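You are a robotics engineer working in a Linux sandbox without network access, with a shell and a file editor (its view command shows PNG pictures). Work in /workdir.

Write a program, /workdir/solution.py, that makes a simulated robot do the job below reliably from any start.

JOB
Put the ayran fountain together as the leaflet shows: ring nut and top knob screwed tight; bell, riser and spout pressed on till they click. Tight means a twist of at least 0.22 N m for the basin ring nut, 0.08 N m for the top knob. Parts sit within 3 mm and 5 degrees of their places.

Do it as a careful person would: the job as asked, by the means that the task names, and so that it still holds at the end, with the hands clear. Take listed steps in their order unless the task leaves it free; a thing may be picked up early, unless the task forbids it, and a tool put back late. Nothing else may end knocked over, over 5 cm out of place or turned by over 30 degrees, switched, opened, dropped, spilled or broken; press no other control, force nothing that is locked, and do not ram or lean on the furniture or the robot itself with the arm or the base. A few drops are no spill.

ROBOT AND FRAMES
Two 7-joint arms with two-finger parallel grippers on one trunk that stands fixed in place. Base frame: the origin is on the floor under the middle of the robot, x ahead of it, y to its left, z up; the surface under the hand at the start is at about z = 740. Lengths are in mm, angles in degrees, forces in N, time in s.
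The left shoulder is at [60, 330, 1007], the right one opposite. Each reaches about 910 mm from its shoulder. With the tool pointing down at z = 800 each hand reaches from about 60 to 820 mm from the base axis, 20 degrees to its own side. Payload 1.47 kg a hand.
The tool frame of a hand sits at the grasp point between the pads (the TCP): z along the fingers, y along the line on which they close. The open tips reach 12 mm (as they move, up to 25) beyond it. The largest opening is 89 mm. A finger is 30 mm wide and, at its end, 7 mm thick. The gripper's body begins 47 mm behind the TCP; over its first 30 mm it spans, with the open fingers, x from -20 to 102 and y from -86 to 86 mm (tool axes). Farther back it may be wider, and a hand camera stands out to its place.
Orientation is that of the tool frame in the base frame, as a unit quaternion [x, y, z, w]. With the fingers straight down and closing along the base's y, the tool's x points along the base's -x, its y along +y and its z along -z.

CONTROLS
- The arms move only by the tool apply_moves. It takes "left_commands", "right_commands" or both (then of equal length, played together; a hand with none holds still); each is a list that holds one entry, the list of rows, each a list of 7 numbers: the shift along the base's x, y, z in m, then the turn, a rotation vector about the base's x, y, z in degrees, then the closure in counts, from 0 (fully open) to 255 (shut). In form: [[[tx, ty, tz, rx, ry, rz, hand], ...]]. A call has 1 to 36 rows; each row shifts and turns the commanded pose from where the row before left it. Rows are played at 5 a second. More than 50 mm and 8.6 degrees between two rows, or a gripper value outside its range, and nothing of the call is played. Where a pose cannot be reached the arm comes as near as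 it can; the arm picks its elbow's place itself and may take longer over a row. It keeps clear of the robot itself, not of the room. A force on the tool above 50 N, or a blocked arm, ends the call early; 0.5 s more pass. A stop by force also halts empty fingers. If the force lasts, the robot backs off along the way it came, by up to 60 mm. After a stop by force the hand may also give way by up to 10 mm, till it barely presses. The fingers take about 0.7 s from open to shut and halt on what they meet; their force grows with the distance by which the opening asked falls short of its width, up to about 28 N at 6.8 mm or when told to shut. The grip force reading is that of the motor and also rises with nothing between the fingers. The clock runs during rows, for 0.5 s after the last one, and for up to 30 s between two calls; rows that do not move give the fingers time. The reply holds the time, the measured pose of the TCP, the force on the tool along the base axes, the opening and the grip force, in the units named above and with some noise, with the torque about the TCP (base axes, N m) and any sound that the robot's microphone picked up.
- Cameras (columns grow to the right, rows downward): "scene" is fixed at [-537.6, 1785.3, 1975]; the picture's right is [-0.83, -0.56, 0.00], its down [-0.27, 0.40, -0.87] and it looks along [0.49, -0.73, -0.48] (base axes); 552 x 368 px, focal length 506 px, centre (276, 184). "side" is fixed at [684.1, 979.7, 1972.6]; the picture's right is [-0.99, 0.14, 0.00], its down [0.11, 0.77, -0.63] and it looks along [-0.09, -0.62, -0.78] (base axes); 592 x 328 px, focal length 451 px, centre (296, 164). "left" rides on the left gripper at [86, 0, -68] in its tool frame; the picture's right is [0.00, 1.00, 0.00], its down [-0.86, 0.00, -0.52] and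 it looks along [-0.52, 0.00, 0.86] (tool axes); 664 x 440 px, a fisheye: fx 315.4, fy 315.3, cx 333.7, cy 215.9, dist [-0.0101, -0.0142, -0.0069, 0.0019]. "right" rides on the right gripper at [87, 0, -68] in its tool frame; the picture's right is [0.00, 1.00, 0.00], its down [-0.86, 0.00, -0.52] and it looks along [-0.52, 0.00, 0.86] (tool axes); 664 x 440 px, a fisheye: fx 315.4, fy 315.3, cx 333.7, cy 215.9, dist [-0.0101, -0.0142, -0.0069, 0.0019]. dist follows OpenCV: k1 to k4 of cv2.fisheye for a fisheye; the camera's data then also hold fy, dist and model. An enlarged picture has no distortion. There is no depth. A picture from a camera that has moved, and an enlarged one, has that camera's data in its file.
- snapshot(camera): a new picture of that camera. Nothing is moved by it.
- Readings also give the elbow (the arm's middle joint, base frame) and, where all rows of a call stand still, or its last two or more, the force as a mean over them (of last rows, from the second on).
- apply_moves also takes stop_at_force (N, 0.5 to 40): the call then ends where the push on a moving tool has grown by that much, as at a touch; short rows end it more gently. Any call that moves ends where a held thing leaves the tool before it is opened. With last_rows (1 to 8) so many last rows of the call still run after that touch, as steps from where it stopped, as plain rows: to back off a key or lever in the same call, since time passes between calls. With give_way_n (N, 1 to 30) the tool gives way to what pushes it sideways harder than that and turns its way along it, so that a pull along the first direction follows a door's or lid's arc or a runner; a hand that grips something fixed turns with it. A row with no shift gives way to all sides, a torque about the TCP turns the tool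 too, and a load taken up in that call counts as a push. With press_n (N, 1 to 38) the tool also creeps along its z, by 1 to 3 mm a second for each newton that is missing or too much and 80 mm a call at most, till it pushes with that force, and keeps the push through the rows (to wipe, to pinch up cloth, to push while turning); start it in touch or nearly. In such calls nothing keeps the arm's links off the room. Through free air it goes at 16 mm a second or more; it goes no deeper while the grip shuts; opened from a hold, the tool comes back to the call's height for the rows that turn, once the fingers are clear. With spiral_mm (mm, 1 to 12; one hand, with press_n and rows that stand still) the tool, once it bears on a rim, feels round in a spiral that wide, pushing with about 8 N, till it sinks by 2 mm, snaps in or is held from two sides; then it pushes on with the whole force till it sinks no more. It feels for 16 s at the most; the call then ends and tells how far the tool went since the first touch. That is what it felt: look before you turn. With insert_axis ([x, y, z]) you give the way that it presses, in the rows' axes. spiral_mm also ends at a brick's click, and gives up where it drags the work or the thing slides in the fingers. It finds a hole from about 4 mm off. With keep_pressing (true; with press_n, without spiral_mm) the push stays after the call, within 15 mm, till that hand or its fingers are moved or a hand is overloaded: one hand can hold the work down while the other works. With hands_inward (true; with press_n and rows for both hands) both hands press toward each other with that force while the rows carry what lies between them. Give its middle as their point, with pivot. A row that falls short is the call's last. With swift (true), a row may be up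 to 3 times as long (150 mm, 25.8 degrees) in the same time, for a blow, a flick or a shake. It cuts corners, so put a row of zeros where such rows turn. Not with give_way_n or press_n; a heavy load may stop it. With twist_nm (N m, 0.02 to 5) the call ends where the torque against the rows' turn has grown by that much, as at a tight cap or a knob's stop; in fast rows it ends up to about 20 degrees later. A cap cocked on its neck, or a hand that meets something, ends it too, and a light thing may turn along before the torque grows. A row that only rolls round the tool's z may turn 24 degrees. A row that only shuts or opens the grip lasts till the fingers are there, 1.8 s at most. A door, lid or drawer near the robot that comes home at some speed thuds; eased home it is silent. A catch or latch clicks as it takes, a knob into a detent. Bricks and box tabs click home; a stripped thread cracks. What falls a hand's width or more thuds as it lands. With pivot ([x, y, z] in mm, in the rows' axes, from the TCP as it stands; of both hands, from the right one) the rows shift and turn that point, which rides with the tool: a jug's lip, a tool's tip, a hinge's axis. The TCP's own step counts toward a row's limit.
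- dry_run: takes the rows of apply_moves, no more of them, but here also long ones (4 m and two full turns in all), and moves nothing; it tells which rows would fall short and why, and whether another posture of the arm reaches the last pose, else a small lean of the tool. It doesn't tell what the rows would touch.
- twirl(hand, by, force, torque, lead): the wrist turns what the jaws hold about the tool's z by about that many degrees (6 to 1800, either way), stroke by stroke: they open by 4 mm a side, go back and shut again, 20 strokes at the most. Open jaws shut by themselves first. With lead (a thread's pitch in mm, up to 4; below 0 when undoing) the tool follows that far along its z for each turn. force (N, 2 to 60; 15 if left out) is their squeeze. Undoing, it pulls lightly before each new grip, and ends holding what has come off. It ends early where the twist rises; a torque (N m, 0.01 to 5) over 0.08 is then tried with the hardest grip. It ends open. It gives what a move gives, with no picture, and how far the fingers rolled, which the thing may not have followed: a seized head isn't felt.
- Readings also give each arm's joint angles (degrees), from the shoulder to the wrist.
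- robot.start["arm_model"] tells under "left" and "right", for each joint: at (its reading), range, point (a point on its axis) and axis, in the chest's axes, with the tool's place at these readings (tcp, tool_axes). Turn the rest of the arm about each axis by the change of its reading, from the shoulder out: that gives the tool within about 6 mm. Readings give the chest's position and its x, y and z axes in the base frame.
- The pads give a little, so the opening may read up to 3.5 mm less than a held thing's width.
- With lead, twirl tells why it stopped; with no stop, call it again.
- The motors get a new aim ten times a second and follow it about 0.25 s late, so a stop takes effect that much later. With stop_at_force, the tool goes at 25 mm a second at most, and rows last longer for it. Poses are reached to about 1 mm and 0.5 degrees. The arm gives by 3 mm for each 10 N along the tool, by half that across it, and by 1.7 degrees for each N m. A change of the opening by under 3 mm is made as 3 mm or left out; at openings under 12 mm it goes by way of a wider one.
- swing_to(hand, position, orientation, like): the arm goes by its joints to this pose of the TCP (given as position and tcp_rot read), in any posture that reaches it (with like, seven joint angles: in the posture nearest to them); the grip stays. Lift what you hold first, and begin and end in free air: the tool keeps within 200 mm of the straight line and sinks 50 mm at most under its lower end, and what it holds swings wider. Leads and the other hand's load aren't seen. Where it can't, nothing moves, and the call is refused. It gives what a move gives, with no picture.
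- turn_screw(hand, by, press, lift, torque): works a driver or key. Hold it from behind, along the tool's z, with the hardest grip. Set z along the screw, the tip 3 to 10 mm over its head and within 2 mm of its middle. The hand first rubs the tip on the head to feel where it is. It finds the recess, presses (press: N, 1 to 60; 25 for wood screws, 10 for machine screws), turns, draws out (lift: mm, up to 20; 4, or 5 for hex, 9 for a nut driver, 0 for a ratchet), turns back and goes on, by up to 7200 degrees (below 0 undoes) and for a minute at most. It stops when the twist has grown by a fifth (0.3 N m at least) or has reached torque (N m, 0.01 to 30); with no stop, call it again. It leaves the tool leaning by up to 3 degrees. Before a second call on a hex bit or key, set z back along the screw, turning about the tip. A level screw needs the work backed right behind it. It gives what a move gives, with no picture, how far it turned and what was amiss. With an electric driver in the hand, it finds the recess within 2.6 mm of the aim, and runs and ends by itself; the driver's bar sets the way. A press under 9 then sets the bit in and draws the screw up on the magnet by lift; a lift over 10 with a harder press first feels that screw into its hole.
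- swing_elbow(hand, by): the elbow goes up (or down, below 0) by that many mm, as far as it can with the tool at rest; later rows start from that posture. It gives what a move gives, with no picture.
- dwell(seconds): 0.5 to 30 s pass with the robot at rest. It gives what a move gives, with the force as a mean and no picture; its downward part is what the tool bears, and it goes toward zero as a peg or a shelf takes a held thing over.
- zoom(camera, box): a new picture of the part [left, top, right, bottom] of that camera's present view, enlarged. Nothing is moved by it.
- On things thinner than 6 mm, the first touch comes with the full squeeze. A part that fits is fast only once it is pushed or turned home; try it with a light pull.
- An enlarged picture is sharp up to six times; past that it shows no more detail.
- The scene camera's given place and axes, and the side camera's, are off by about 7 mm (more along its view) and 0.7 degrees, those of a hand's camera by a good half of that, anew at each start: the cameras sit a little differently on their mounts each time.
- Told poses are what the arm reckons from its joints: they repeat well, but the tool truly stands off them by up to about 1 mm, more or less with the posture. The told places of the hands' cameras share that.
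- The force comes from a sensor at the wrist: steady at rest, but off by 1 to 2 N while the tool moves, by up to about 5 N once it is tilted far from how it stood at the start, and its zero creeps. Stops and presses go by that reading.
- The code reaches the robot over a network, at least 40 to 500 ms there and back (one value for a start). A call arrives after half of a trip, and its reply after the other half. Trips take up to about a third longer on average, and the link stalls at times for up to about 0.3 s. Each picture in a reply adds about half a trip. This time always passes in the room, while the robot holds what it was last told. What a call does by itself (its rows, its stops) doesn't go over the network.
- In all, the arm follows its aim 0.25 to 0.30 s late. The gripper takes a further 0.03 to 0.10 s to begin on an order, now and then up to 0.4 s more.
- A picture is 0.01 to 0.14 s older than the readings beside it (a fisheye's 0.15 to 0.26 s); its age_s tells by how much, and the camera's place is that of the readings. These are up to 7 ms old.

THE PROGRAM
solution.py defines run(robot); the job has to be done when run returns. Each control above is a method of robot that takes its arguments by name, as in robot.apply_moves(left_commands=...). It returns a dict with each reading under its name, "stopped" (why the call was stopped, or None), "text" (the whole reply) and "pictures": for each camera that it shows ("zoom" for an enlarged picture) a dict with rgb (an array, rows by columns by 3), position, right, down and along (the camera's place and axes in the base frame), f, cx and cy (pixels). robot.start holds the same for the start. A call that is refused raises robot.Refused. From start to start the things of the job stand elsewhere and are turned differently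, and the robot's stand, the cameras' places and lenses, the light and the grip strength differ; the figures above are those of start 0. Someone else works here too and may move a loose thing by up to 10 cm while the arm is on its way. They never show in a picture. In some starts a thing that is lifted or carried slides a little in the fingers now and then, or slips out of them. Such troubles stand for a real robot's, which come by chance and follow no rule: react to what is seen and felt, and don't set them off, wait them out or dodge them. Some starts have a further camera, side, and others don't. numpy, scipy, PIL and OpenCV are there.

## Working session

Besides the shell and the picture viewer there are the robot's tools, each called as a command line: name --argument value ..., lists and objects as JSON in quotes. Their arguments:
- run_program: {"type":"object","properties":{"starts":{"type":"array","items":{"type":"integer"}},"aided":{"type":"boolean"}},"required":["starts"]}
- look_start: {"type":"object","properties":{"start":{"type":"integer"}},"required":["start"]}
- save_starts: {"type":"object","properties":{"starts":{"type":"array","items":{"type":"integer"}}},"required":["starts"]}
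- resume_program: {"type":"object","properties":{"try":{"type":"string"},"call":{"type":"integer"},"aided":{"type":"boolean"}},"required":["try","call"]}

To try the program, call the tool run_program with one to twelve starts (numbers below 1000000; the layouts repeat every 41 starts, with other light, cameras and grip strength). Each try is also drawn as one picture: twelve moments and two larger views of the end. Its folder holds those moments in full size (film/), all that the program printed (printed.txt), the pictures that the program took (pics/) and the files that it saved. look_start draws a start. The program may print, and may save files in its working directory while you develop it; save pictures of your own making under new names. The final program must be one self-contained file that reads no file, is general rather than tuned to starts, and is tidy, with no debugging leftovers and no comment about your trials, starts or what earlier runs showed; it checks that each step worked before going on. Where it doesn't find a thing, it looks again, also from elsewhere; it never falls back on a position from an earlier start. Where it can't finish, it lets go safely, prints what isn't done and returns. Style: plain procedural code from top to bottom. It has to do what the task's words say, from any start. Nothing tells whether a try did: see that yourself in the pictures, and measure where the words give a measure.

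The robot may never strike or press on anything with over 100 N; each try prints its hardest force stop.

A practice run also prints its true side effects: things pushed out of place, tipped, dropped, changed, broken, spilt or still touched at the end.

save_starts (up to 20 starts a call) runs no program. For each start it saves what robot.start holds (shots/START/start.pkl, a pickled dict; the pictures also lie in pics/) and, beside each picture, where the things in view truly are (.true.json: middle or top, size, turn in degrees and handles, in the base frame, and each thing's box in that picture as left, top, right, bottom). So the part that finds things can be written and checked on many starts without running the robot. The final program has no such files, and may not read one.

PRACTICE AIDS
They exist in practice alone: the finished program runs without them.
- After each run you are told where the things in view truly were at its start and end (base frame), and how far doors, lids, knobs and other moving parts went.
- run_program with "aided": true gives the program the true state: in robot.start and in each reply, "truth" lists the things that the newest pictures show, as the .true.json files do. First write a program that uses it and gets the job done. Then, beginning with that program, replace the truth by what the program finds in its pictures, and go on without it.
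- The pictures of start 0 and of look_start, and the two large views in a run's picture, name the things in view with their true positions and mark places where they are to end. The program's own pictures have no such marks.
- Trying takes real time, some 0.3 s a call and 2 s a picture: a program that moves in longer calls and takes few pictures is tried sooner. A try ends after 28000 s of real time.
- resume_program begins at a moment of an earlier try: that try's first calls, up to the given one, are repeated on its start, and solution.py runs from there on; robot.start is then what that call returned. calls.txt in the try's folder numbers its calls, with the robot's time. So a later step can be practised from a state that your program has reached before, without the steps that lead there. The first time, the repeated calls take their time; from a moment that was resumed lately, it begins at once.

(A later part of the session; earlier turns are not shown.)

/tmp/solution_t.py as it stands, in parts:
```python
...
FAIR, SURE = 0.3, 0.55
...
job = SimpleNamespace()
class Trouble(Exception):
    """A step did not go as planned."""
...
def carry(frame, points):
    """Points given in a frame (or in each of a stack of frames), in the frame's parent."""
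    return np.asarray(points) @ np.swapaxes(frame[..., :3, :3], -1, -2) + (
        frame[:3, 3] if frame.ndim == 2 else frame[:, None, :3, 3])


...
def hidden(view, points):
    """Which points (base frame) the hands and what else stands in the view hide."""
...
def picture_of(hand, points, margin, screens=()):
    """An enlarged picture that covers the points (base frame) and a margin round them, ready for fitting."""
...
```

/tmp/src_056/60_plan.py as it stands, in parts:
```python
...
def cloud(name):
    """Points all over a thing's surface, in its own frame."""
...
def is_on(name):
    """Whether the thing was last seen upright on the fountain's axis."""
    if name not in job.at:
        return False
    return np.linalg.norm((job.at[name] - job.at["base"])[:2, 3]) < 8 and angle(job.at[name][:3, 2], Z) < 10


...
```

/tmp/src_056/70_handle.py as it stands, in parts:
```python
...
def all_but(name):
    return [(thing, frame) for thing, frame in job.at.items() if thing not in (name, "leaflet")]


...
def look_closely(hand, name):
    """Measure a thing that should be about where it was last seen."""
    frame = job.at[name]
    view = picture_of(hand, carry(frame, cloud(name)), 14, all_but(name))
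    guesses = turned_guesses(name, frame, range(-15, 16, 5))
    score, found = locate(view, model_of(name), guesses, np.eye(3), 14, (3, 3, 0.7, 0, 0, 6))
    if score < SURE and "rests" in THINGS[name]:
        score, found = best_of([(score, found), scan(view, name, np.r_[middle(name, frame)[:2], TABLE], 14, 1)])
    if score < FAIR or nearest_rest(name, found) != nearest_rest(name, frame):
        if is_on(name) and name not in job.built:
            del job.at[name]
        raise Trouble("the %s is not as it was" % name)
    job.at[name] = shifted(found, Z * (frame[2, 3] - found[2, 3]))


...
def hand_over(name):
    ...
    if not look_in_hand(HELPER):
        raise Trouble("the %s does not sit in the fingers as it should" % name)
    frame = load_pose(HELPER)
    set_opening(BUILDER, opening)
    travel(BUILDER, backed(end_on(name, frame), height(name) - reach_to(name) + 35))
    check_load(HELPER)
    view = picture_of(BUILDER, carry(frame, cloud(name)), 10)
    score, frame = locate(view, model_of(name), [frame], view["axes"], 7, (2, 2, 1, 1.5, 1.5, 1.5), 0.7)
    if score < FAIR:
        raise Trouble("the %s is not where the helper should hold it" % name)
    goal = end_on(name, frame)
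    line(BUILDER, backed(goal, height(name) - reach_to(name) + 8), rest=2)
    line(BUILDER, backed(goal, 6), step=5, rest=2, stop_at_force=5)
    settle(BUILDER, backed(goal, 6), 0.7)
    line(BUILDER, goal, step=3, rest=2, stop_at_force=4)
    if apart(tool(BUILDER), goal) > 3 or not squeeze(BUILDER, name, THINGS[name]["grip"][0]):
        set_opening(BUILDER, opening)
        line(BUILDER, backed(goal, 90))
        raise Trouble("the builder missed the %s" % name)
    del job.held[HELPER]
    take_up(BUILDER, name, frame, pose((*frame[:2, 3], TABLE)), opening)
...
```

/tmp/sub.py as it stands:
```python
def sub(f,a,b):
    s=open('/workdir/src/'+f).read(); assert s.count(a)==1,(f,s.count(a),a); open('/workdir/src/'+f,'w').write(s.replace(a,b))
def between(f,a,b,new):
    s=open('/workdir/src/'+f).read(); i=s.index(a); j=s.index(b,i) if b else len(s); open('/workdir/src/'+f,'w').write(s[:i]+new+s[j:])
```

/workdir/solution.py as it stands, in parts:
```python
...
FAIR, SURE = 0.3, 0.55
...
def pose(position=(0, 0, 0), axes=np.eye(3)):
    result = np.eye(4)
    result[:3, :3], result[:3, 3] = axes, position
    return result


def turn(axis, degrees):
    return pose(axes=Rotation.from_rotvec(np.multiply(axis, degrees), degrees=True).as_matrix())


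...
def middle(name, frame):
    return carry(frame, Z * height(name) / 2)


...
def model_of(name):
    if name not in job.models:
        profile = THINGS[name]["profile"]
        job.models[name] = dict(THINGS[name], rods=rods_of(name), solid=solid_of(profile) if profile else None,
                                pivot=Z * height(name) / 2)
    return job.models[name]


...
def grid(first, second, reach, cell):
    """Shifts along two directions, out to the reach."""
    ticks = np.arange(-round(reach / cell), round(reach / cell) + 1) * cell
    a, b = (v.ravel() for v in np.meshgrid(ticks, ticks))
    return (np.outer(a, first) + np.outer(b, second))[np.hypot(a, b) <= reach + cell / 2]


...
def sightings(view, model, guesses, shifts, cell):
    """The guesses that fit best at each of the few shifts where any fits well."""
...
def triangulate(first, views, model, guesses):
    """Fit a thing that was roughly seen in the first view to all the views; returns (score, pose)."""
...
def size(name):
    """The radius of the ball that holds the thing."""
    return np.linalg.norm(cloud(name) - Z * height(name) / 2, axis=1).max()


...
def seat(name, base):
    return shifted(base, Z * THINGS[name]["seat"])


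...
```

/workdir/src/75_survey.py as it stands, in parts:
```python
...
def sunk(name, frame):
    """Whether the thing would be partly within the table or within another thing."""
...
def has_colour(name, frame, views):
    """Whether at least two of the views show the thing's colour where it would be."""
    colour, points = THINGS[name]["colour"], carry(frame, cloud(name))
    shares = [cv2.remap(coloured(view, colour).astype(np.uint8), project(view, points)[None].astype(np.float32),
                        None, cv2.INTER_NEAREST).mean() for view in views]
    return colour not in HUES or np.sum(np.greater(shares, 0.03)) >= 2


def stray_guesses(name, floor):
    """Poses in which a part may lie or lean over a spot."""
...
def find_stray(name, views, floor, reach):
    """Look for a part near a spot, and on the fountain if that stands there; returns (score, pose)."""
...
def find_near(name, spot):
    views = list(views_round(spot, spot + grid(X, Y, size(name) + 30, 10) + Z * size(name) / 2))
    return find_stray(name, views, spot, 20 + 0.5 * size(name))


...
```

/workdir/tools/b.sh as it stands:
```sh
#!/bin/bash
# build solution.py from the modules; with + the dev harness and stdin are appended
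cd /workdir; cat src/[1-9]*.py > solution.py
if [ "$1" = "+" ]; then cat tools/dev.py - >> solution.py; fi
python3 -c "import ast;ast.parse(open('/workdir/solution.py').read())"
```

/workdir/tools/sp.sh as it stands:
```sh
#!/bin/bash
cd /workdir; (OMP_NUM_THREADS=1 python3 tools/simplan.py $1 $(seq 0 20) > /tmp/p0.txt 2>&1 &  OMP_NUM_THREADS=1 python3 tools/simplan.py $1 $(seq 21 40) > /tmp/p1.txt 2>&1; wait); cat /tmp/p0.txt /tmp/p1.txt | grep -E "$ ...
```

```bash
cd /workdir && python3 - <<'EOF'
exec(open('/tmp/sub.py').read())
sub('70_handle.py','''    """Measure a thing that should be about where it was last seen."""
    frame = job.at[name]
    view = picture_of(hand, carry(frame, cloud(name)), 14, all_but(name))
''','''    """Measure a thing that should be about where it was last seen, unless the basin's rim is in the way."""
    frame = job.at[name]
    view = picture_of(hand, carry(frame, cloud(name)), 14, all_but(name))
    if "basin" in job.built and not is_on(name) and hidden(view, carry(frame, cloud(name))).mean() > 0.7:
        return
''')
sub('80_build.py','''    if score < FAIR:
        raise Trouble("the %s is not where it was" % host)
''','''    if score < FAIR:
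        while job.loose and host in job.built[1:]:
            del job.at[job.built.pop()]
        raise Trouble("the %s is not where it was" % host)
''')
EOF
cat src/30_motion.py | sed -n 60,160p; grep -n "def is_on" -A6 src/60_plan.py; for s in 053_start107 041_start78 041_start84; do echo $s; cat runs/$s/printed.txt | cut -c1-150 | head -12; done; cat /tmp/r1.txt /tmp/r2.txt
```

```text
        dip = np.arccos(np.clip((stretch ** 2 + 351.2 ** 2 - 297.7 ** 2) / (2 * stretch * 351.2), -1, 1)) + 0.222
        reach = wrist / stretch
        forearm = reach * np.cos(dip) - unit(Z - reach * reach[..., 2:]) * np.sin(dip)
    return wrist + job.shoulder[hand], stretch[..., 0], forearm, outward


def roll_of(hand, frames):
    outward = posture(hand, frames[..., :3, 3], frames[..., :3, 2])[3]
    return np.degrees(np.arctan2(dot(outward, frames[..., :3, 1]), dot(outward, frames[..., :3, 0])))[..., 0]


def strain(hand, frames):
    """How near the poses bring the arm to its limits; it cannot be relied on from 1 up."""
    wrist, stretch, forearm, _ = posture(hand, frames[..., :3, 3], frames[..., :3, 2])
    bend = angle(forearm, frames[..., :3, 2])
    to_other_arm = np.linalg.norm((wrist - job.shoulder[other(hand)] - 120 * X)[..., :2], axis=-1)
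    nearness = [(stretch - 590) / 50, (260 - stretch) / 50, (40 - bend) / 20, (bend - 105) / 20,
                (np.abs(roll_of(hand, frames)) - 105) / 40, (240 - to_other_arm) / 60]
    return np.clip(np.max(nearness, axis=0), 0, None)


def rolled(hand, position, along, roll):
    """The tool pose with the last joint at about this roll; at 0 the camera is on the far side."""
    return aimed(position, along, posture(hand, position, along)[3]) @ turn(Z, -roll)


def glide(hand, start, goal, first_roll):
    """Poses along a straight line, turning the way that the last joint allows."""
    last_roll = roll_of(hand, goal)
    span = max(np.linalg.norm(goal[:3, 3] - start[:3, 3]) / 28,
               (abs(last_roll - first_roll) + angle(start[:3, 2], goal[:3, 2])) / 5)
    parts = np.linspace(0, 1, int(span) + 3)[1:]
    parts = 0.5 * parts + 0.25 * (1 - np.cos(np.pi * parts))
    blends = [start + t * (goal - start) for t in parts]
    return [rolled(hand, blend[:3, 3], unit(blend[:3, 2]), first_roll + t * (last_roll - first_roll))
            for t, blend in zip(parts, blends)]


def present_roll(hand):
    joint = joints(hand)[6] * SIDE[hand]
    roll = roll_of(hand, tool(hand))
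    return roll + 360 * round((joint - roll) / 360)


def elbow_up_joints(hand, frame):
    """Roughly the joint angles that hold the tool at this pose with the elbow on top."""
    wrist, _, forearm, _ = posture(hand, frame[:3, 3], frame[:3, 2])
    ahead = unit((wrist - job.shoulder[hand]) * (1, 1, 0))
    aside, elbow = np.cross(Z, ahead), wrist - 351.2 * forearm - job.shoulder[hand]
    lean = heading((elbow[2], elbow @ ahead)) - 5
    twist = heading((frame[:3, 2] @ np.cross(aside, forearm), frame[:3, 2] @ aside))
    return (-SIDE[hand] * heading(ahead), lean, 0, angle(unit(elbow), forearm), -SIDE[hand] * twist,
            angle(forearm, frame[:3, 2]), SIDE[hand] * roll_of(hand, frame))


def rows_through(hand, frames, longest=40):
    rows = []
    for a, b in zip([tool(hand), *frames], frames):
        shift, rotation = b[:3, 3] - a[:3, 3], turn_between(a, b)
        count = int(max(np.linalg.norm(shift) / longest, np.linalg.norm(rotation) / 8.4)) + 1
        rows += [[*(shift / 1000 / count), *(rotation / count)]] * count
    return rows


def play(hand, rows, rest=0, **options):
    """Play rows of shift and turn, then rest for some rows; returns the last reply."""
    rows = [[*map(float, row), job.closure[hand]] for row in rows + [[0] * 6] * rest]
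    for first in range(0, len(rows), 36):
        reply = call("apply_moves", **{hand + "_commands": [rows[first:first + 36]]}, **options)
        if reply["stopped"]:
            break
    return reply


def line(hand, goal, step=20, rest=1, **options):
    return play(hand, rows_through(hand, [goal], step), rest, **options)


def settle(hand, goal, tolerance=0.45):
    """Work the last bit of error out of the tool's pose; the joints stick a little."""
    for _ in range(5):
        error = np.r_[goal[:3, 3] - tool(hand)[:3, 3], turn_between(tool(hand), goal)]
        if np.linalg.norm(error * (1, 1, 0.5, 0.6, 0.6, 0.2)) < tolerance:
            return
        play(hand, [list(0.7 * error * (1e-3, 1e-3, 1e-3, 1, 1, 1))], 2)


def swing(hand, goal, like):
    """Go to the goal by the joints, in the posture nearest to these angles."""
    call("swing_to", hand=hand, position=goal[:3, 3].tolist(), like=[float(joint) for joint in like],
         orientation=Rotation.from_matrix(goal[:3, :3]).as_quat().tolist())


def set_opening(hand, opening):
    job.closure[hand] = int(np.clip(round((OPEN - opening) / 0.349), 0, 255))
    play(hand, [], 1)
    return width(hand)


62:def is_on(name):
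63-    """Whether the thing was last seen upright on the fountain's axis."""
64-    if name not in job.at:
65-        return False
66-    return np.linalg.norm((job.at[name] - job.at["base"])[:2, 3]) < 8 and angle(job.at[name][:3, 2], Z) < 10
67-
68-
053_start107
Starting over: the gasket slipped out of the fingers
Starting over: the fingers missed the knob
Starting over: the ring nut slipped out of the fingers
Starting over: the impeller does not go on
Starting over: the impeller is not where it was
The fountain is put together.
041_start78
Starting over: the dish slipped out of the fingers
Starting over: the knob slipped out of the fingers
Starting over: the spout slipped out of the fingers
Starting over: the spout is not where it was
Starting over: the spout is not where it was
Starting over: the spout is not where it was
Starting over: the spout is not where it was
Starting over: the spout is not where it was
Starting over: the spout is not where it was
Starting over: the spout is not where it was
Not mounted: spout, knob
041_start84
Starting over: the fingers missed the knob
Starting over: the fingers missed the knob
Starting over: the ring nut slipped out of the fingers
Starting over: the knob slipped out of the fingers
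Starting over: no room to take the knob
Starting over: the knob is not where it was
Starting over: no room to take the knob
Starting over: no room to take the knob
Starting over: no room to take the knob
Starting over: no room to take the knob
Not mounted: knob
055_start202/s_144.pkl gasket 0.96 (array([575.,  80., 803.]), 0) [575.0, 80.0, 803.0] 0 12s 239 MB | 0.96/n5/c0.95/d0/t0 0.28/n5/c0.00S/d84/t85 0.27/n5/c0.00S/d130/t59 0.26/n5/c0.00S/d136/t58
056_start217/s_503.pkl knob 0.73 (array([630.,  66., 904.]), 24) [630.0, 66.0, 904.0] 24 9s 239 MB | 0.73/n3/c0.68/d0/t24 0.18/n5/c0.13/d43/t42
```

```bash
cd /workdir && sleep 200; cat /tmp/r1.txt /tmp/r2.txt; tools/b.sh; python3 tools/unused.py; awk 'length>120{print FILENAME": "FNR}' solution.py
```

```text
055_start202/s_144.pkl gasket 0.96 (array([575.,  80., 803.]), 0) [575.0, 80.0, 803.0] 0 12s 239 MB | 0.96/n5/c0.95/d0/t0 0.28/n5/c0.00S/d84/t85 0.27/n5/c0.00S/d130/t59 0.26/n5/c0.00S/d136/t58
055_start207/s_205.pkl knob 0.00 False [523.0, 143.0, 751.0] 104 80s 325 MB | 0.52/n5/c0.92S/d214/t28 0.51/n5/c0.91S/d212/t21 0.50/n5/c0.84S/d206/t135 0.50/n5/c0.90S/d213/t30
055_start207/s_216.pkl knob 0.00 False [523.0, 143.0, 751.0] 104 73s 325 MB | 0.59/n5/c0.00S/d253/t23 0.54/n5/c0.00S/d248/t30 0.51/n5/c0.00/d255/t37 0.50/n5/c0.00S/d249/t141
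055_start209/s_130.pkl dish 0.89 (array([ 591., -179.,  768.]), 24) [592.0, -180.0, 769.0] 24 11s 325 MB | 0.89/n5/c0.98/d2/t24 0.28/n5/c0.93/d14/t152 0.25/n5/c0.90/d31/t106 0.23/n5/c0.74/d33/t159
055_start210/s_443.pkl riser 0.61 (array([340., -50., 752.]), 96) [339.0, -51.0, 753.0] 96 32s 325 MB | 0.61/n5/c0.48/d1/t96 0.42/n4/c0.46S/d8/t97 0.38/n5/c0.47S/d3/t80 0.32/n5/c0.43S/d25/t89
056_start217/s_503.pkl knob 0.73 (array([630.,  66., 904.]), 24) [630.0, 66.0, 904.0] 24 9s 239 MB | 0.73/n3/c0.68/d0/t24 0.18/n5/c0.13/d43/t42
056_start217/s_481.pkl knob 0.23 (array([632.,   1., 848.]), 73) [630.0, 66.0, 904.0] 24 62s 311 MB | 0.31/n2/c0.03S/d108/t123 0.30/n2/c0.03S/d108/t123 0.29/n4/c0.00/d109/t80 0.27/n5/c0.87S/d51/t14
056_start220/s_460.pkl knob 0.71 (array([606.,  69., 902.]), 11) [605.0, 69.0, 903.0] 11 11s 311 MB | 0.71/n4/c0.49/d1/t11 0.20/n5/c0.07/d38/t63 0.17/n5/c0.05/d38/t66
056_start220/s_438.pkl knob 0.25 (array([606., 114., 846.]), 122) [605.0, 69.0, 903.0] 11 57s 311 MB | 0.27/n2/c0.00S/d106/t122 0.27/n4/c0.00S/d120/t56 0.25/n2/c0.00/d69/t123 0.25/n2/c0.23/d73/t122
056_start220/s_471.pkl knob 0.75 (array([606.,  69., 904.]), 11) [605.0, 69.0, 903.0] 11 8s 311 MB | 0.75/n3/c0.75/d1/t11 0.29/n4/c0.35/d21/t169 0.16/n5/c0.11/d38/t69
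056_start222/s_635.pkl knob 0.47 (array([529.,  66., 814.]), 92) [528.0, 66.0, 813.0] 93 26s 311 MB | 0.47/n4/c0.41/d1/t92 0.46/n4/c0.40/d1/t92 0.25/n4/c0.42/d9/t56 0.25/n4/c0.38/d7/t19
056_start221/s_473.pkl knob 0.25 (array([636.,  61., 904.]), 63) [606.0, 46.0, 816.0] 0 43s 340 MB | 0.37/n5/c0.86S/d152/t9 0.25/n4/c0.49/d95/t63 0.25/n5/c0.16/d133/t67 0.24/n4/c0.29/d131/t88
long [] lines 1913
```

```bash
cd /workdir && python3 - <<'EOF'
exec(open('/tmp/sub.py').read())
between('75_survey.py','def find_stray(','def find_near(','''def find_stray(name, views, floor, reach):
    """Look for a part near a spot, and on the fountain if that stands there; returns (score, pose)."""
    model, guesses, shifts = model_of(name), stray_guesses(name, floor), grid(X, Y, reach, 2.5)
    overhead = [(thing, frame) for thing, frame in all_but(name) if frame[2, 3] > floor[2] + 30]
    views = [dict(view, hands=[], cover=dict(view, screens=overhead)) for view in views]
    best = (0.0, None)
    for view in views:
        in_sight = shifts[~hidden(view["cover"], floor + shifts + Z * size(name) / 2)]
        leads = list(sightings(view, model, guesses, in_sight, 2.5)) if len(in_sight) else []
        if np.linalg.norm((floor - job.at["base"][:3, 3])[:2]) < 8:
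            leads.append([seat(name, job.at["base"]) @ pose(rise * Z) @ turn(Z, yaw)
                          for rise in (2, 10) for yaw in range(0, 180, 15)])
        for lead in leads:
            witnesses = [each for each in views if not hidden(each["cover"], middle(name, lead[0])[None])[0]]
            score, frame = triangulate(view, witnesses, model, lead) if len(witnesses) > 1 else (0.0, None)
            if score > best[0] and not sunk(name, frame) and has_colour(name, frame, views):
                best = (score, frame)
        if best[0] > SURE + 0.1:
            break
    return best


''')
EOF
pkill -f t4.py; tools/b.sh; export OMP_NUM_THREADS=1; (python3 /tmp/t4.py 056_start220/s_460.pkl 055_start202/s_144.pkl 056_start219/s_522.pkl &  tools/sp.sh 0 "FAIL|UNH|HIT|Error"; wait); python3 tools/unused.py; cp solution.py /tmp/sol_057.py; rm -rf /tmp/src_057; cp -r src /tmp/src_057; tail -12 solution.py
```

```text
056_start220/s_460.pkl knob 0.71 (array([606.,  69., 902.]), 11) [605.0, 69.0, 903.0] 11 14s 239 MB | 0.71/n4/c0.49/d1/t11 0.20/n5/c0.07/d38/t63 0.17/n5/c0.05/d38/t66
055_start202/s_144.pkl gasket 0.96 (array([575.,  80., 803.]), 0) [575.0, 80.0, 803.0] 0 16s 243 MB | 0.96/n5/c0.95/d0/t0 0.28/n5/c0.00S/d84/t85 0.27/n5/c0.00S/d130/t59 0.26/n5/c0.00S/d136/t58
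056_start219/s_522.pkl knob 0.47 (array([635., 119., 814.]), 1) [635.0, 118.0, 816.0] 0 67s 288 MB | 0.47/n2/c0.06/d2/t1 0.33/n2/c0.00/d48/t120 0.28/n2/c0.00S/d75/t121 0.28/n2/c0.00/d68/t123
long [] lines 1914


def run(robot):
    begin(robot)
    for hand in (BUILDER, HELPER):
        if calibrate(hand) < SURE:
            swing_over(hand, 580, 330)
            calibrate(hand)
    persist(build, 14)
    persist(free_hands, 4)
    missing = [name for name in ORDER if name not in job.built]
    print("Not mounted: " + ", ".join(missing) if missing else "The fountain is put together.")
```

run_program --starts '[133,134,135,136,137,138,139,140,141,142,143,144]'

```text
start 133: the program ran to its end; ended at 1187 s after 475 calls; force stops 0; side effects: none; picture: runs/057_start133/film.png
truly, at the start (base frame, mm): fountain base middle [678.0, 101.0, 788.0], turned -82.0 degrees; basin gasket middle [464.0, 123.0, 744.0], turned 60.0 degrees; copper basin middle [693.0, 333.0, 770.0], turned 4.0 degrees; pump impeller middle [445.0, 447.0, 749.0], turned -114.0 degrees; foam dish middle [778.0, -173.0, 756.0], turned -81.0 degrees; basin ring nut middle [539.0, 272.0, 748.0], turned -72.0 degrees; pump bell middle [546.0, -176.0, 770.0], turned -157.0 degrees; riser tube middle [525.0, -67.0, 753.0], turned 33.0 degrees; twin spout middle [445.0, -300.0, 754.0], turned 153.0 degrees; top knob middle [714.0, -273.0, 751.0], turned -17.0 degrees; tube stand middle [655.0, -75.0, 751.0], turned -90.0 degrees
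truly, at the end (base frame, mm): fountain base middle [643.0, 105.0, 788.0], turned -80.0 degrees; basin gasket middle [643.0, 106.0, 794.0], turned 105.0 degrees; copper basin middle [643.0, 106.0, 829.0], turned -11.0 degrees; pump impeller middle [643.0, 105.0, 831.0], turned -173.0 degrees; foam dish middle [643.0, 105.0, 900.0], turned 49.0 degrees; basin ring nut middle [643.0, 105.0, 810.0], turned -100.0 degrees; pump bell middle [643.0, 105.0, 833.0], turned -138.0 degrees; riser tube middle [643.0, 105.0, 894.0], turned -96.0 degrees; twin spout middle [643.0, 105.0, 944.0], turned 139.0 degrees; top knob middle [643.0, 105.0, 966.0], turned -138.0 degrees
Starting over: the fingers missed the dish
Starting over: the knob slipped out of the fingers
The fountain is put together.

start 134: the program ran to its end; ended at 1045 s after 467 calls; force stops 0; side effects: none; picture: runs/057_start134/film.png
truly, at the start (base frame, mm): fountain base middle [484.0, 69.0, 788.0], turned -172.0 degrees; basin gasket middle [659.0, 116.0, 744.0], turned -67.0 degrees; copper basin middle [616.0, 399.0, 770.0], turned 6.0 degrees; pump impeller middle [354.0, 245.0, 749.0], turned -51.0 degrees; foam dish middle [832.0, -216.0, 756.0], turned -72.0 degrees; basin ring nut middle [531.0, 217.0, 748.0], turned -65.0 degrees; pump bell middle [496.0, -128.0, 770.0], turned -107.0 degrees; riser tube middle [726.0, -175.0, 753.0], turned 132.0 degrees; twin spout middle [657.0, -326.0, 754.0], turned 67.0 degrees; top knob middle [420.0, -188.0, 751.0], turned 13.0 degrees; tube stand middle [655.0, -125.0, 751.0], turned -90.0 degrees
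truly, at the end (base frame, mm): fountain base middle [484.0, 69.0, 788.0], turned -172.0 degrees; basin gasket middle [484.0, 69.0, 794.0], turned -67.0 degrees; copper basin middle [485.0, 69.0, 829.0], turned -27.0 degrees; pump impeller middle [484.0, 69.0, 831.0], turned -78.0 degrees; foam dish middle [484.0, 68.0, 900.0], turned -104.0 degrees; basin ring nut middle [484.0, 69.0, 810.0], turned -89.0 degrees; pump bell middle [484.0, 69.0, 833.0], turned -102.0 degrees; riser tube middle [484.0, 69.0, 894.0], turned -179.0 degrees; twin spout middle [484.0, 69.0, 944.0], turned 127.0 degrees; top knob middle [484.0, 69.0, 966.0], turned -138.0 degrees
Starting over: the dish slipped out of the fingers
The fountain is put together.

start 135: the program ran to its end; ended at 1002 s after 419 calls; force stops 0; side effects: none; picture: runs/057_start135/film.png
truly, at the start (base frame, mm): fountain base middle [659.0, 79.0, 788.0], turned -90.0 degrees; basin gasket middle [485.0, 226.0, 744.0], turned -46.0 degrees; copper basin middle [703.0, 367.0, 770.0], turned 0.0 degrees; pump impeller middle [440.0, 437.0, 749.0], turned -113.0 degrees; foam dish middle [739.0, -225.0, 756.0], turned 175.0 degrees; basin ring nut middle [447.0, 371.0, 748.0], turned -172.0 degrees; pump bell middle [804.0, -67.0, 770.0], turned 23.0 degrees; riser tube middle [365.0, -174.0, 753.0], turned -163.0 degrees; twin spout middle [471.0, 78.0, 754.0], turned -61.0 degrees; top knob middle [541.0, -53.0, 751.0], turned 149.0 degrees; tube stand middle [705.0, -75.0, 751.0], turned -90.0 degrees
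truly, at the end (base frame, mm): fountain base middle [659.0, 79.0, 788.0], turned -90.0 degrees; basin gasket middle [659.0, 79.0, 794.0], turned -47.0 degrees; copper basin middle [659.0, 78.0, 829.0], turned -30.0 degrees; pump impeller middle [659.0, 79.0, 831.0], turned 176.0 degrees; foam dish middle [660.0, 78.0, 899.0], turned -51.0 degrees; basin ring nut middle [659.0, 79.0, 810.0], turned -168.0 degrees; pump bell middle [659.0, 79.0, 832.0], turned -41.0 degrees; riser tube middle [659.0, 79.0, 893.0], turned -161.0 degrees; twin spout middle [659.0, 79.0, 943.0], turned 129.0 degrees; top knob middle [659.0, 79.0, 966.0], turned -109.0 degrees
The fountain is put together.

start 136: the program ran to its end; ended at 1138 s after 507 calls; force stops 0; side effects: none; picture: runs/057_start136/film.png
truly, at the start (base frame, mm): fountain base middle [605.0, -50.0, 788.0], turned -90.0 degrees; basin gasket middle [442.0, 239.0, 744.0], turned 16.0 degrees; copper basin middle [635.0, 209.0, 770.0], turned -176.0 degrees; pump impeller middle [400.0, 63.0, 749.0], turned -109.0 degrees; foam dish middle [405.0, -396.0, 756.0], turned -174.0 degrees; basin ring nut middle [551.0, 415.0, 748.0], turned 113.0 degrees; pump bell middle [429.0, -25.0, 770.0], turned -179.0 degrees; riser tube middle [545.0, -181.0, 753.0], turned 136.0 degrees; twin spout middle [769.0, -127.0, 754.0], turned -102.0 degrees; top knob middle [726.0, -251.0, 751.0], turned 103.0 degrees; tube stand middle [655.0, -225.0, 751.0], turned -90.0 degrees
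truly, at the end (base frame, mm): fountain base middle [576.0, -10.0, 788.0], turned -89.0 degrees; basin gasket middle [576.0, -11.0, 794.0], turned 24.0 degrees; copper basin middle [575.0, -11.0, 829.0], turned 153.0 degrees; pump impeller middle [576.0, -10.0, 831.0], turned -89.0 degrees; foam dish middle [576.0, -10.0, 899.0], turned -126.0 degrees; basin ring nut middle [576.0, -10.0, 810.0], turned 57.0 degrees; pump bell middle [576.0, -10.0, 833.0], turned 145.0 degrees; riser tube middle [576.0, -10.0, 893.0], turned -178.0 degrees; twin spout middle [576.0, -10.0, 944.0], turned 128.0 degrees; top knob middle [576.0, -10.0, 966.0], turned -52.0 degrees
Starting over: the fingers missed the ring nut
Starting over: the ring nut slipped out of the fingers
The fountain is put together.

start 137: the program ran to its end; ended at 1124 s after 428 calls; force stops 0; side effects: none; picture: runs/057_start137/film.png
truly, at the start (base frame, mm): fountain base middle [669.0, 170.0, 788.0], turned 157.0 degrees; basin gasket middle [473.0, 75.0, 744.0], turned -101.0 degrees; copper basin middle [653.0, 463.0, 770.0], turned -87.0 degrees; pump impeller middle [448.0, 373.0, 749.0], turned -66.0 degrees; foam dish middle [720.0, -181.0, 756.0], turned 129.0 degrees; basin ring nut middle [501.0, 463.0, 748.0], turned 3.0 degrees; pump bell middle [558.0, -28.0, 770.0], turned -34.0 degrees; riser tube middle [491.0, 216.0, 753.0], turned 96.0 degrees; twin spout middle [427.0, -134.0, 754.0], turned -107.0 degrees; top knob middle [416.0, 139.0, 751.0], turned -173.0 degrees; tube stand middle [655.0, -25.0, 751.0], turned -90.0 degrees
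truly, at the end (base frame, mm): fountain base middle [669.0, 170.0, 788.0], turned 157.0 degrees; basin gasket middle [669.0, 169.0, 794.0], turned -56.0 degrees; copper basin middle [668.0, 171.0, 829.0], turned -103.0 degrees; pump impeller middle [669.0, 170.0, 831.0], turned -112.0 degrees; foam dish middle [669.0, 170.0, 900.0], turned -159.0 degrees; basin ring nut middle [669.0, 170.0, 810.0], turned -38.0 degrees; pump bell middle [669.0, 170.0, 833.0], turned -16.0 degrees; riser tube middle [669.0, 170.0, 894.0], turned -75.0 degrees; twin spout middle [669.0, 170.0, 944.0], turned 160.0 degrees; top knob middle [669.0, 170.0, 966.0], turned -93.0 degrees
The fountain is put together.

start 138: the program ran to its end; ended at 1006 s after 380 calls; force stops 0; side effects: none; picture: runs/057_start138/film.png
truly, at the start (base frame, mm): fountain base middle [612.0, 90.0, 788.0], turned -90.0 degrees; basin gasket middle [470.0, -4.0, 744.0], turned 102.0 degrees; copper basin middle [685.0, 350.0, 770.0], turned -5.0 degrees; pump impeller middle [422.0, 79.0, 749.0], turned -1.0 degrees; foam dish middle [354.0, -116.0, 756.0], turned 8.0 degrees; basin ring nut middle [466.0, 316.0, 748.0], turned -133.0 degrees; pump bell middle [551.0, -100.0, 770.0], turned -22.0 degrees; riser tube middle [570.0, -185.0, 753.0], turned -143.0 degrees; twin spout middle [671.0, -168.0, 754.0], turned 147.0 degrees; top knob middle [795.0, -210.0, 751.0], turned -24.0 degrees; tube stand middle [655.0, -75.0, 751.0], turned -90.0 degrees
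truly, at the end (base frame, mm): fountain base middle [612.0, 90.0, 788.0], turned -90.0 degrees; basin gasket middle [612.0, 90.0, 794.0], turned 162.0 degrees; copper basin middle [611.0, 90.0, 829.0], turned -34.0 degrees; pump impeller middle [612.0, 90.0, 831.0], turned 3.0 degrees; foam dish middle [612.0, 90.0, 899.0], turned 28.0 degrees; basin ring nut middle [612.0, 90.0, 810.0], turned -177.0 degrees; pump bell middle [612.0, 90.0, 832.0], turned -8.0 degrees; riser tube middle [612.0, 90.0, 893.0], turned -146.0 degrees; twin spout middle [612.0, 90.0, 943.0], turned 135.0 degrees; top knob middle [612.0, 90.0, 966.0], turned -132.0 degrees
The fountain is put together.

start 139: the program ran to its end; ended at 1010 s after 426 calls; force stops 0; side effects: none; picture: runs/057_start139/film.png
truly, at the start (base frame, mm): fountain base middle [723.0, 83.0, 788.0], turned 0.0 degrees; basin gasket middle [481.0, 83.0, 744.0], turned -28.0 degrees; copper basin middle [690.0, 364.0, 770.0], turned -111.0 degrees; pump impeller middle [450.0, 382.0, 749.0], turned -36.0 degrees; foam dish middle [685.0, -269.0, 756.0], turned 133.0 degrees; basin ring nut middle [436.0, 488.0, 748.0], turned 50.0 degrees; pump bell middle [479.0, 208.0, 770.0], turned -56.0 degrees; riser tube middle [524.0, -41.0, 753.0], turned -91.0 degrees; twin spout middle [767.0, -90.0, 754.0], turned 136.0 degrees; top knob middle [451.0, -187.0, 751.0], turned 169.0 degrees; tube stand middle [655.0, -125.0, 751.0], turned -90.0 degrees
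truly, at the end (base frame, mm): fountain base middle [642.0, 100.0, 788.0], turned -3.0 degrees; basin gasket middle [642.0, 100.0, 794.0], turned 18.0 degrees; copper basin middle [643.0, 100.0, 829.0], turned -126.0 degrees; pump impeller middle [642.0, 100.0, 831.0], turned -97.0 degrees; foam dish middle [643.0, 100.0, 899.0], turned 175.0 degrees; basin ring nut middle [642.0, 100.0, 810.0], turned -7.0 degrees; pump bell middle [642.0, 100.0, 832.0], turned -68.0 degrees; riser tube middle [642.0, 100.0, 893.0], turned -118.0 degrees; twin spout middle [642.0, 100.0, 943.0], turned 140.0 degrees; top knob middle [642.0, 100.0, 966.0], turned -112.0 degrees
The fountain is put together.

start 140: the program ran to its end; ended at 1021 s after 422 calls; force stops 0; side effects: none; picture: runs/057_start140/film.png
truly, at the start (base frame, mm): fountain base middle [586.0, 87.0, 788.0], turned 4.0 degrees; basin gasket middle [370.0, 210.0, 744.0], turned 40.0 degrees; copper basin middle [705.0, 463.0, 770.0], turned 84.0 degrees; pump impeller middle [672.0, 218.0, 749.0], turned 66.0 degrees; foam dish middle [726.0, -220.0, 756.0], turned -28.0 degrees; basin ring nut middle [376.0, 350.0, 748.0], turned 160.0 degrees; pump bell middle [553.0, -66.0, 770.0], turned -89.0 degrees; riser tube middle [559.0, -167.0, 753.0], turned -62.0 degrees; twin spout middle [447.0, -119.0, 754.0], turned -63.0 degrees; top knob middle [428.0, 121.0, 751.0], turned -144.0 degrees
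truly, at the end (base frame, mm): fountain base middle [586.0, 87.0, 788.0], turned 4.0 degrees; basin gasket middle [586.0, 87.0, 794.0], turned 32.0 degrees; copper basin middle [587.0, 87.0, 829.0], turned 54.0 degrees; pump impeller middle [586.0, 87.0, 831.0], turned 3.0 degrees; foam dish middle [586.0, 87.0, 899.0], turned 7.0 degrees; basin ring nut middle [586.0, 87.0, 810.0], turned 115.0 degrees; pump bell middle [586.0, 88.0, 832.0], turned -50.0 degrees; riser tube middle [586.0, 88.0, 893.0], turned -146.0 degrees; twin spout middle [586.0, 88.0, 943.0], turned 153.0 degrees; top knob middle [586.0, 88.0, 966.0], turned -162.0 degrees
The fountain is put together.

start 141: the program ran to its end; ended at 1146 s after 468 calls; force stops 0; side effects: none; picture: runs/057_start141/film.png
truly, at the start (base frame, mm): fountain base middle [665.0, 136.0, 788.0], turned -11.0 degrees; basin gasket middle [492.0, 378.0, 744.0], turned -36.0 degrees; copper basin middle [693.0, 476.0, 770.0], turned 39.0 degrees; pump impeller middle [600.0, 277.0, 749.0], turned 31.0 degrees; foam dish middle [617.0, -242.0, 756.0], turned 167.0 degrees; basin ring nut middle [472.0, 94.0, 748.0], turned 28.0 degrees; pump bell middle [446.0, 218.0, 770.0], turned 131.0 degrees; riser tube middle [724.0, -102.0, 753.0], turned 160.0 degrees; twin spout middle [431.0, -98.0, 754.0], turned 42.0 degrees; top knob middle [508.0, -19.0, 751.0], turned 145.0 degrees; tube stand middle [655.0, -25.0, 751.0], turned -90.0 degrees
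truly, at the end (base frame, mm): fountain base middle [665.0, 136.0, 788.0], turned -11.0 degrees; basin gasket middle [665.0, 136.0, 794.0], turned -51.0 degrees; copper basin middle [665.0, 135.0, 829.0], turned 13.0 degrees; pump impeller middle [665.0, 136.0, 831.0], turned -10.0 degrees; foam dish middle [666.0, 136.0, 899.0], turned -149.0 degrees; basin ring nut middle [665.0, 136.0, 810.0], turned 19.0 degrees; pump bell middle [665.0, 136.0, 832.0], turned 115.0 degrees; riser tube middle [665.0, 136.0, 893.0], turned 68.0 degrees; twin spout middle [665.0, 136.0, 943.0], turned 160.0 degrees; top knob middle [665.0, 136.0, 966.0], turned -125.0 degrees
Starting over: the riser slipped out of the fingers
The fountain is put together.

start 142: the program ran to its end; ended at 1036 s after 432 calls; force stops 0; side effects: none; picture: runs/057_start142/film.png
truly, at the start (base frame, mm): fountain base middle [638.0, 158.0, 788.0], turned 86.0 degrees; basin gasket middle [377.0, 384.0, 744.0], turned -146.0 degrees; copper basin middle [731.0, 388.0, 770.0], turned -180.0 degrees; pump impeller middle [572.0, 435.0, 749.0], turned 168.0 degrees; foam dish middle [743.0, -304.0, 756.0], turned -128.0 degrees; basin ring nut middle [520.0, 332.0, 748.0], turned -34.0 degrees; pump bell middle [432.0, 65.0, 770.0], turned -78.0 degrees; riser tube middle [456.0, -74.0, 753.0], turned -147.0 degrees; twin spout middle [513.0, -355.0, 754.0], turned -124.0 degrees; top knob middle [528.0, -273.0, 751.0], turned -41.0 degrees; tube stand middle [655.0, -125.0, 751.0], turned -90.0 degrees
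truly, at the end (base frame, mm): fountain base middle [638.0, 158.0, 788.0], turned 86.0 degrees; basin gasket middle [638.0, 159.0, 794.0], turned 168.0 degrees; copper basin middle [639.0, 158.0, 829.0], turned 150.0 degrees; pump impeller middle [638.0, 158.0, 831.0], turned 179.0 degrees; foam dish middle [638.0, 158.0, 899.0], turned -76.0 degrees; basin ring nut middle [638.0, 158.0, 810.0], turned -66.0 degrees; pump bell middle [638.0, 158.0, 832.0], turned -66.0 degrees; riser tube middle [638.0, 158.0, 893.0], turned -119.0 degrees; twin spout middle [638.0, 158.0, 943.0], turned 151.0 degrees; top knob middle [638.0, 158.0, 966.0], turned -120.0 degrees
Starting over: the basin is not as it was
The fountain is put together.

start 143: the program ran to its end; ended at 1244 s after 514 calls; force stops 0; side effects: none; picture: runs/057_start143/film.png
truly, at the start (base frame, mm): fountain base middle [712.0, 194.0, 788.0], turned 1.0 degrees; basin gasket middle [438.0, 471.0, 744.0], turned -152.0 degrees; copper basin middle [725.0, 425.0, 770.0], turned -88.0 degrees; pump impeller middle [454.0, 290.0, 749.0], turned 151.0 degrees; foam dish middle [577.0, -241.0, 756.0], turned -10.0 degrees; basin ring nut middle [568.0, 389.0, 748.0], turned -91.0 degrees; pump bell middle [575.0, 83.0, 770.0], turned -77.0 degrees; riser tube middle [456.0, 184.0, 753.0], turned 105.0 degrees; twin spout middle [336.0, -101.0, 754.0], turned -106.0 degrees; top knob middle [853.0, -122.0, 751.0], turned -4.0 degrees
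truly, at the end (base frame, mm): fountain base middle [677.0, 205.0, 788.0], turned -3.0 degrees; basin gasket middle [677.0, 205.0, 794.0], turned 163.0 degrees; copper basin middle [676.0, 206.0, 829.0], turned -109.0 degrees; pump impeller middle [677.0, 206.0, 831.0], turned -179.0 degrees; foam dish middle [676.0, 205.0, 899.0], turned 9.0 degrees; basin ring nut middle [677.0, 205.0, 810.0], turned -113.0 degrees; pump bell middle [676.0, 205.0, 832.0], turned -129.0 degrees; riser tube middle [676.0, 205.0, 893.0], turned -84.0 degrees; twin spout middle [676.0, 205.0, 943.0], turned 151.0 degrees; top knob middle [676.0, 205.0, 966.0], turned -99.0 degrees
Starting over: the basin slipped out of the fingers
Starting over: the dish slipped out of the fingers
Starting over: the knob slipped out of the fingers
The fountain is put together.

start 144: the program ran to its end; ended at 1090 s after 457 calls; force stops 0; side effects: none; picture: runs/057_start144/film.png
truly, at the start (base frame, mm): fountain base middle [685.0, 102.0, 788.0], turned -89.0 degrees; basin gasket middle [654.0, 295.0, 744.0], turned -171.0 degrees; copper basin middle [735.0, 512.0, 770.0], turned 5.0 degrees; pump impeller middle [423.0, 274.0, 749.0], turned 143.0 degrees; foam dish middle [768.0, -223.0, 756.0], turned 73.0 degrees; basin ring nut middle [750.0, 323.0, 748.0], turned -9.0 degrees; pump bell middle [466.0, 53.0, 770.0], turned 15.0 degrees; riser tube middle [594.0, -224.0, 753.0], turned -124.0 degrees; twin spout middle [573.0, -64.0, 754.0], turned 138.0 degrees; top knob middle [677.0, -113.0, 751.0], turned 101.0 degrees
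truly, at the end (base frame, mm): fountain base middle [650.0, 114.0, 788.0], turned -93.0 degrees; basin gasket middle [650.0, 114.0, 794.0], turned 80.0 degrees; copper basin middle [649.0, 115.0, 829.0], turned -25.0 degrees; pump impeller middle [650.0, 114.0, 831.0], turned 90.0 degrees; foam dish middle [650.0, 113.0, 900.0], turned 1.0 degrees; basin ring nut middle [650.0, 114.0, 810.0], turned -37.0 degrees; pump bell middle [650.0, 114.0, 833.0], turned 27.0 degrees; riser tube middle [650.0, 114.0, 894.0], turned -110.0 degrees; twin spout middle [650.0, 114.0, 944.0], turned 149.0 degrees; top knob middle [650.0, 114.0, 966.0], turned -13.0 degrees
Starting over: the fingers missed the gasket
The fountain is put together.
```

```bash
cd /workdir; ls runs/057_start133 runs/057_start133/film; tail -22 runs/057_start133/calls.txt | cut -c1-260; grep -n twirl runs/057_start133/calls.txt | cut -c1-300; du -sh runs; df -h /workdir | tail -1
```

```text
runs/057_start133:
calls.txt
film
film.png
pics
printed.txt
solution.py

runs/057_start133/film:
00_0s.png
01_41s.png
02_70s.png
03_116s.png
04_148s.png
05_208s.png
06_258s.png
07_509s.png
08_632s.png
09_870s.png
10_1020s.png
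11_1187s.png
454 1140.0 s swing_to
455 1143.0 s swing_to
456 1146.1 s swing_to
457 1147.3 s apply_moves
458 1154.1 s swing_to
459 1155.3 s apply_moves
460 1158.1 s swing_to
461 1161.0 s swing_to
462 1164.7 s swing_to
463 1165.9 s apply_moves
464 1169.8 s swing_to
465 1170.9 s swing_to
466 1172.1 s apply_moves
467 1173.9 s apply_moves
468 1175.1 s apply_moves
469 1176.5 s apply_moves
470 1178.9 s apply_moves
471 1179.1 s zoom
472 1181.3 s apply_moves
473 1184.1 s swing_to
474 1185.7 s apply_moves
475 1187.1 s apply_moves
124:124 331.9 s twirl
125:125 396.7 s twirl
128:128 433.3 s twirl
28G	runs
/dev/vda        252G   29G   53G  36% /
```

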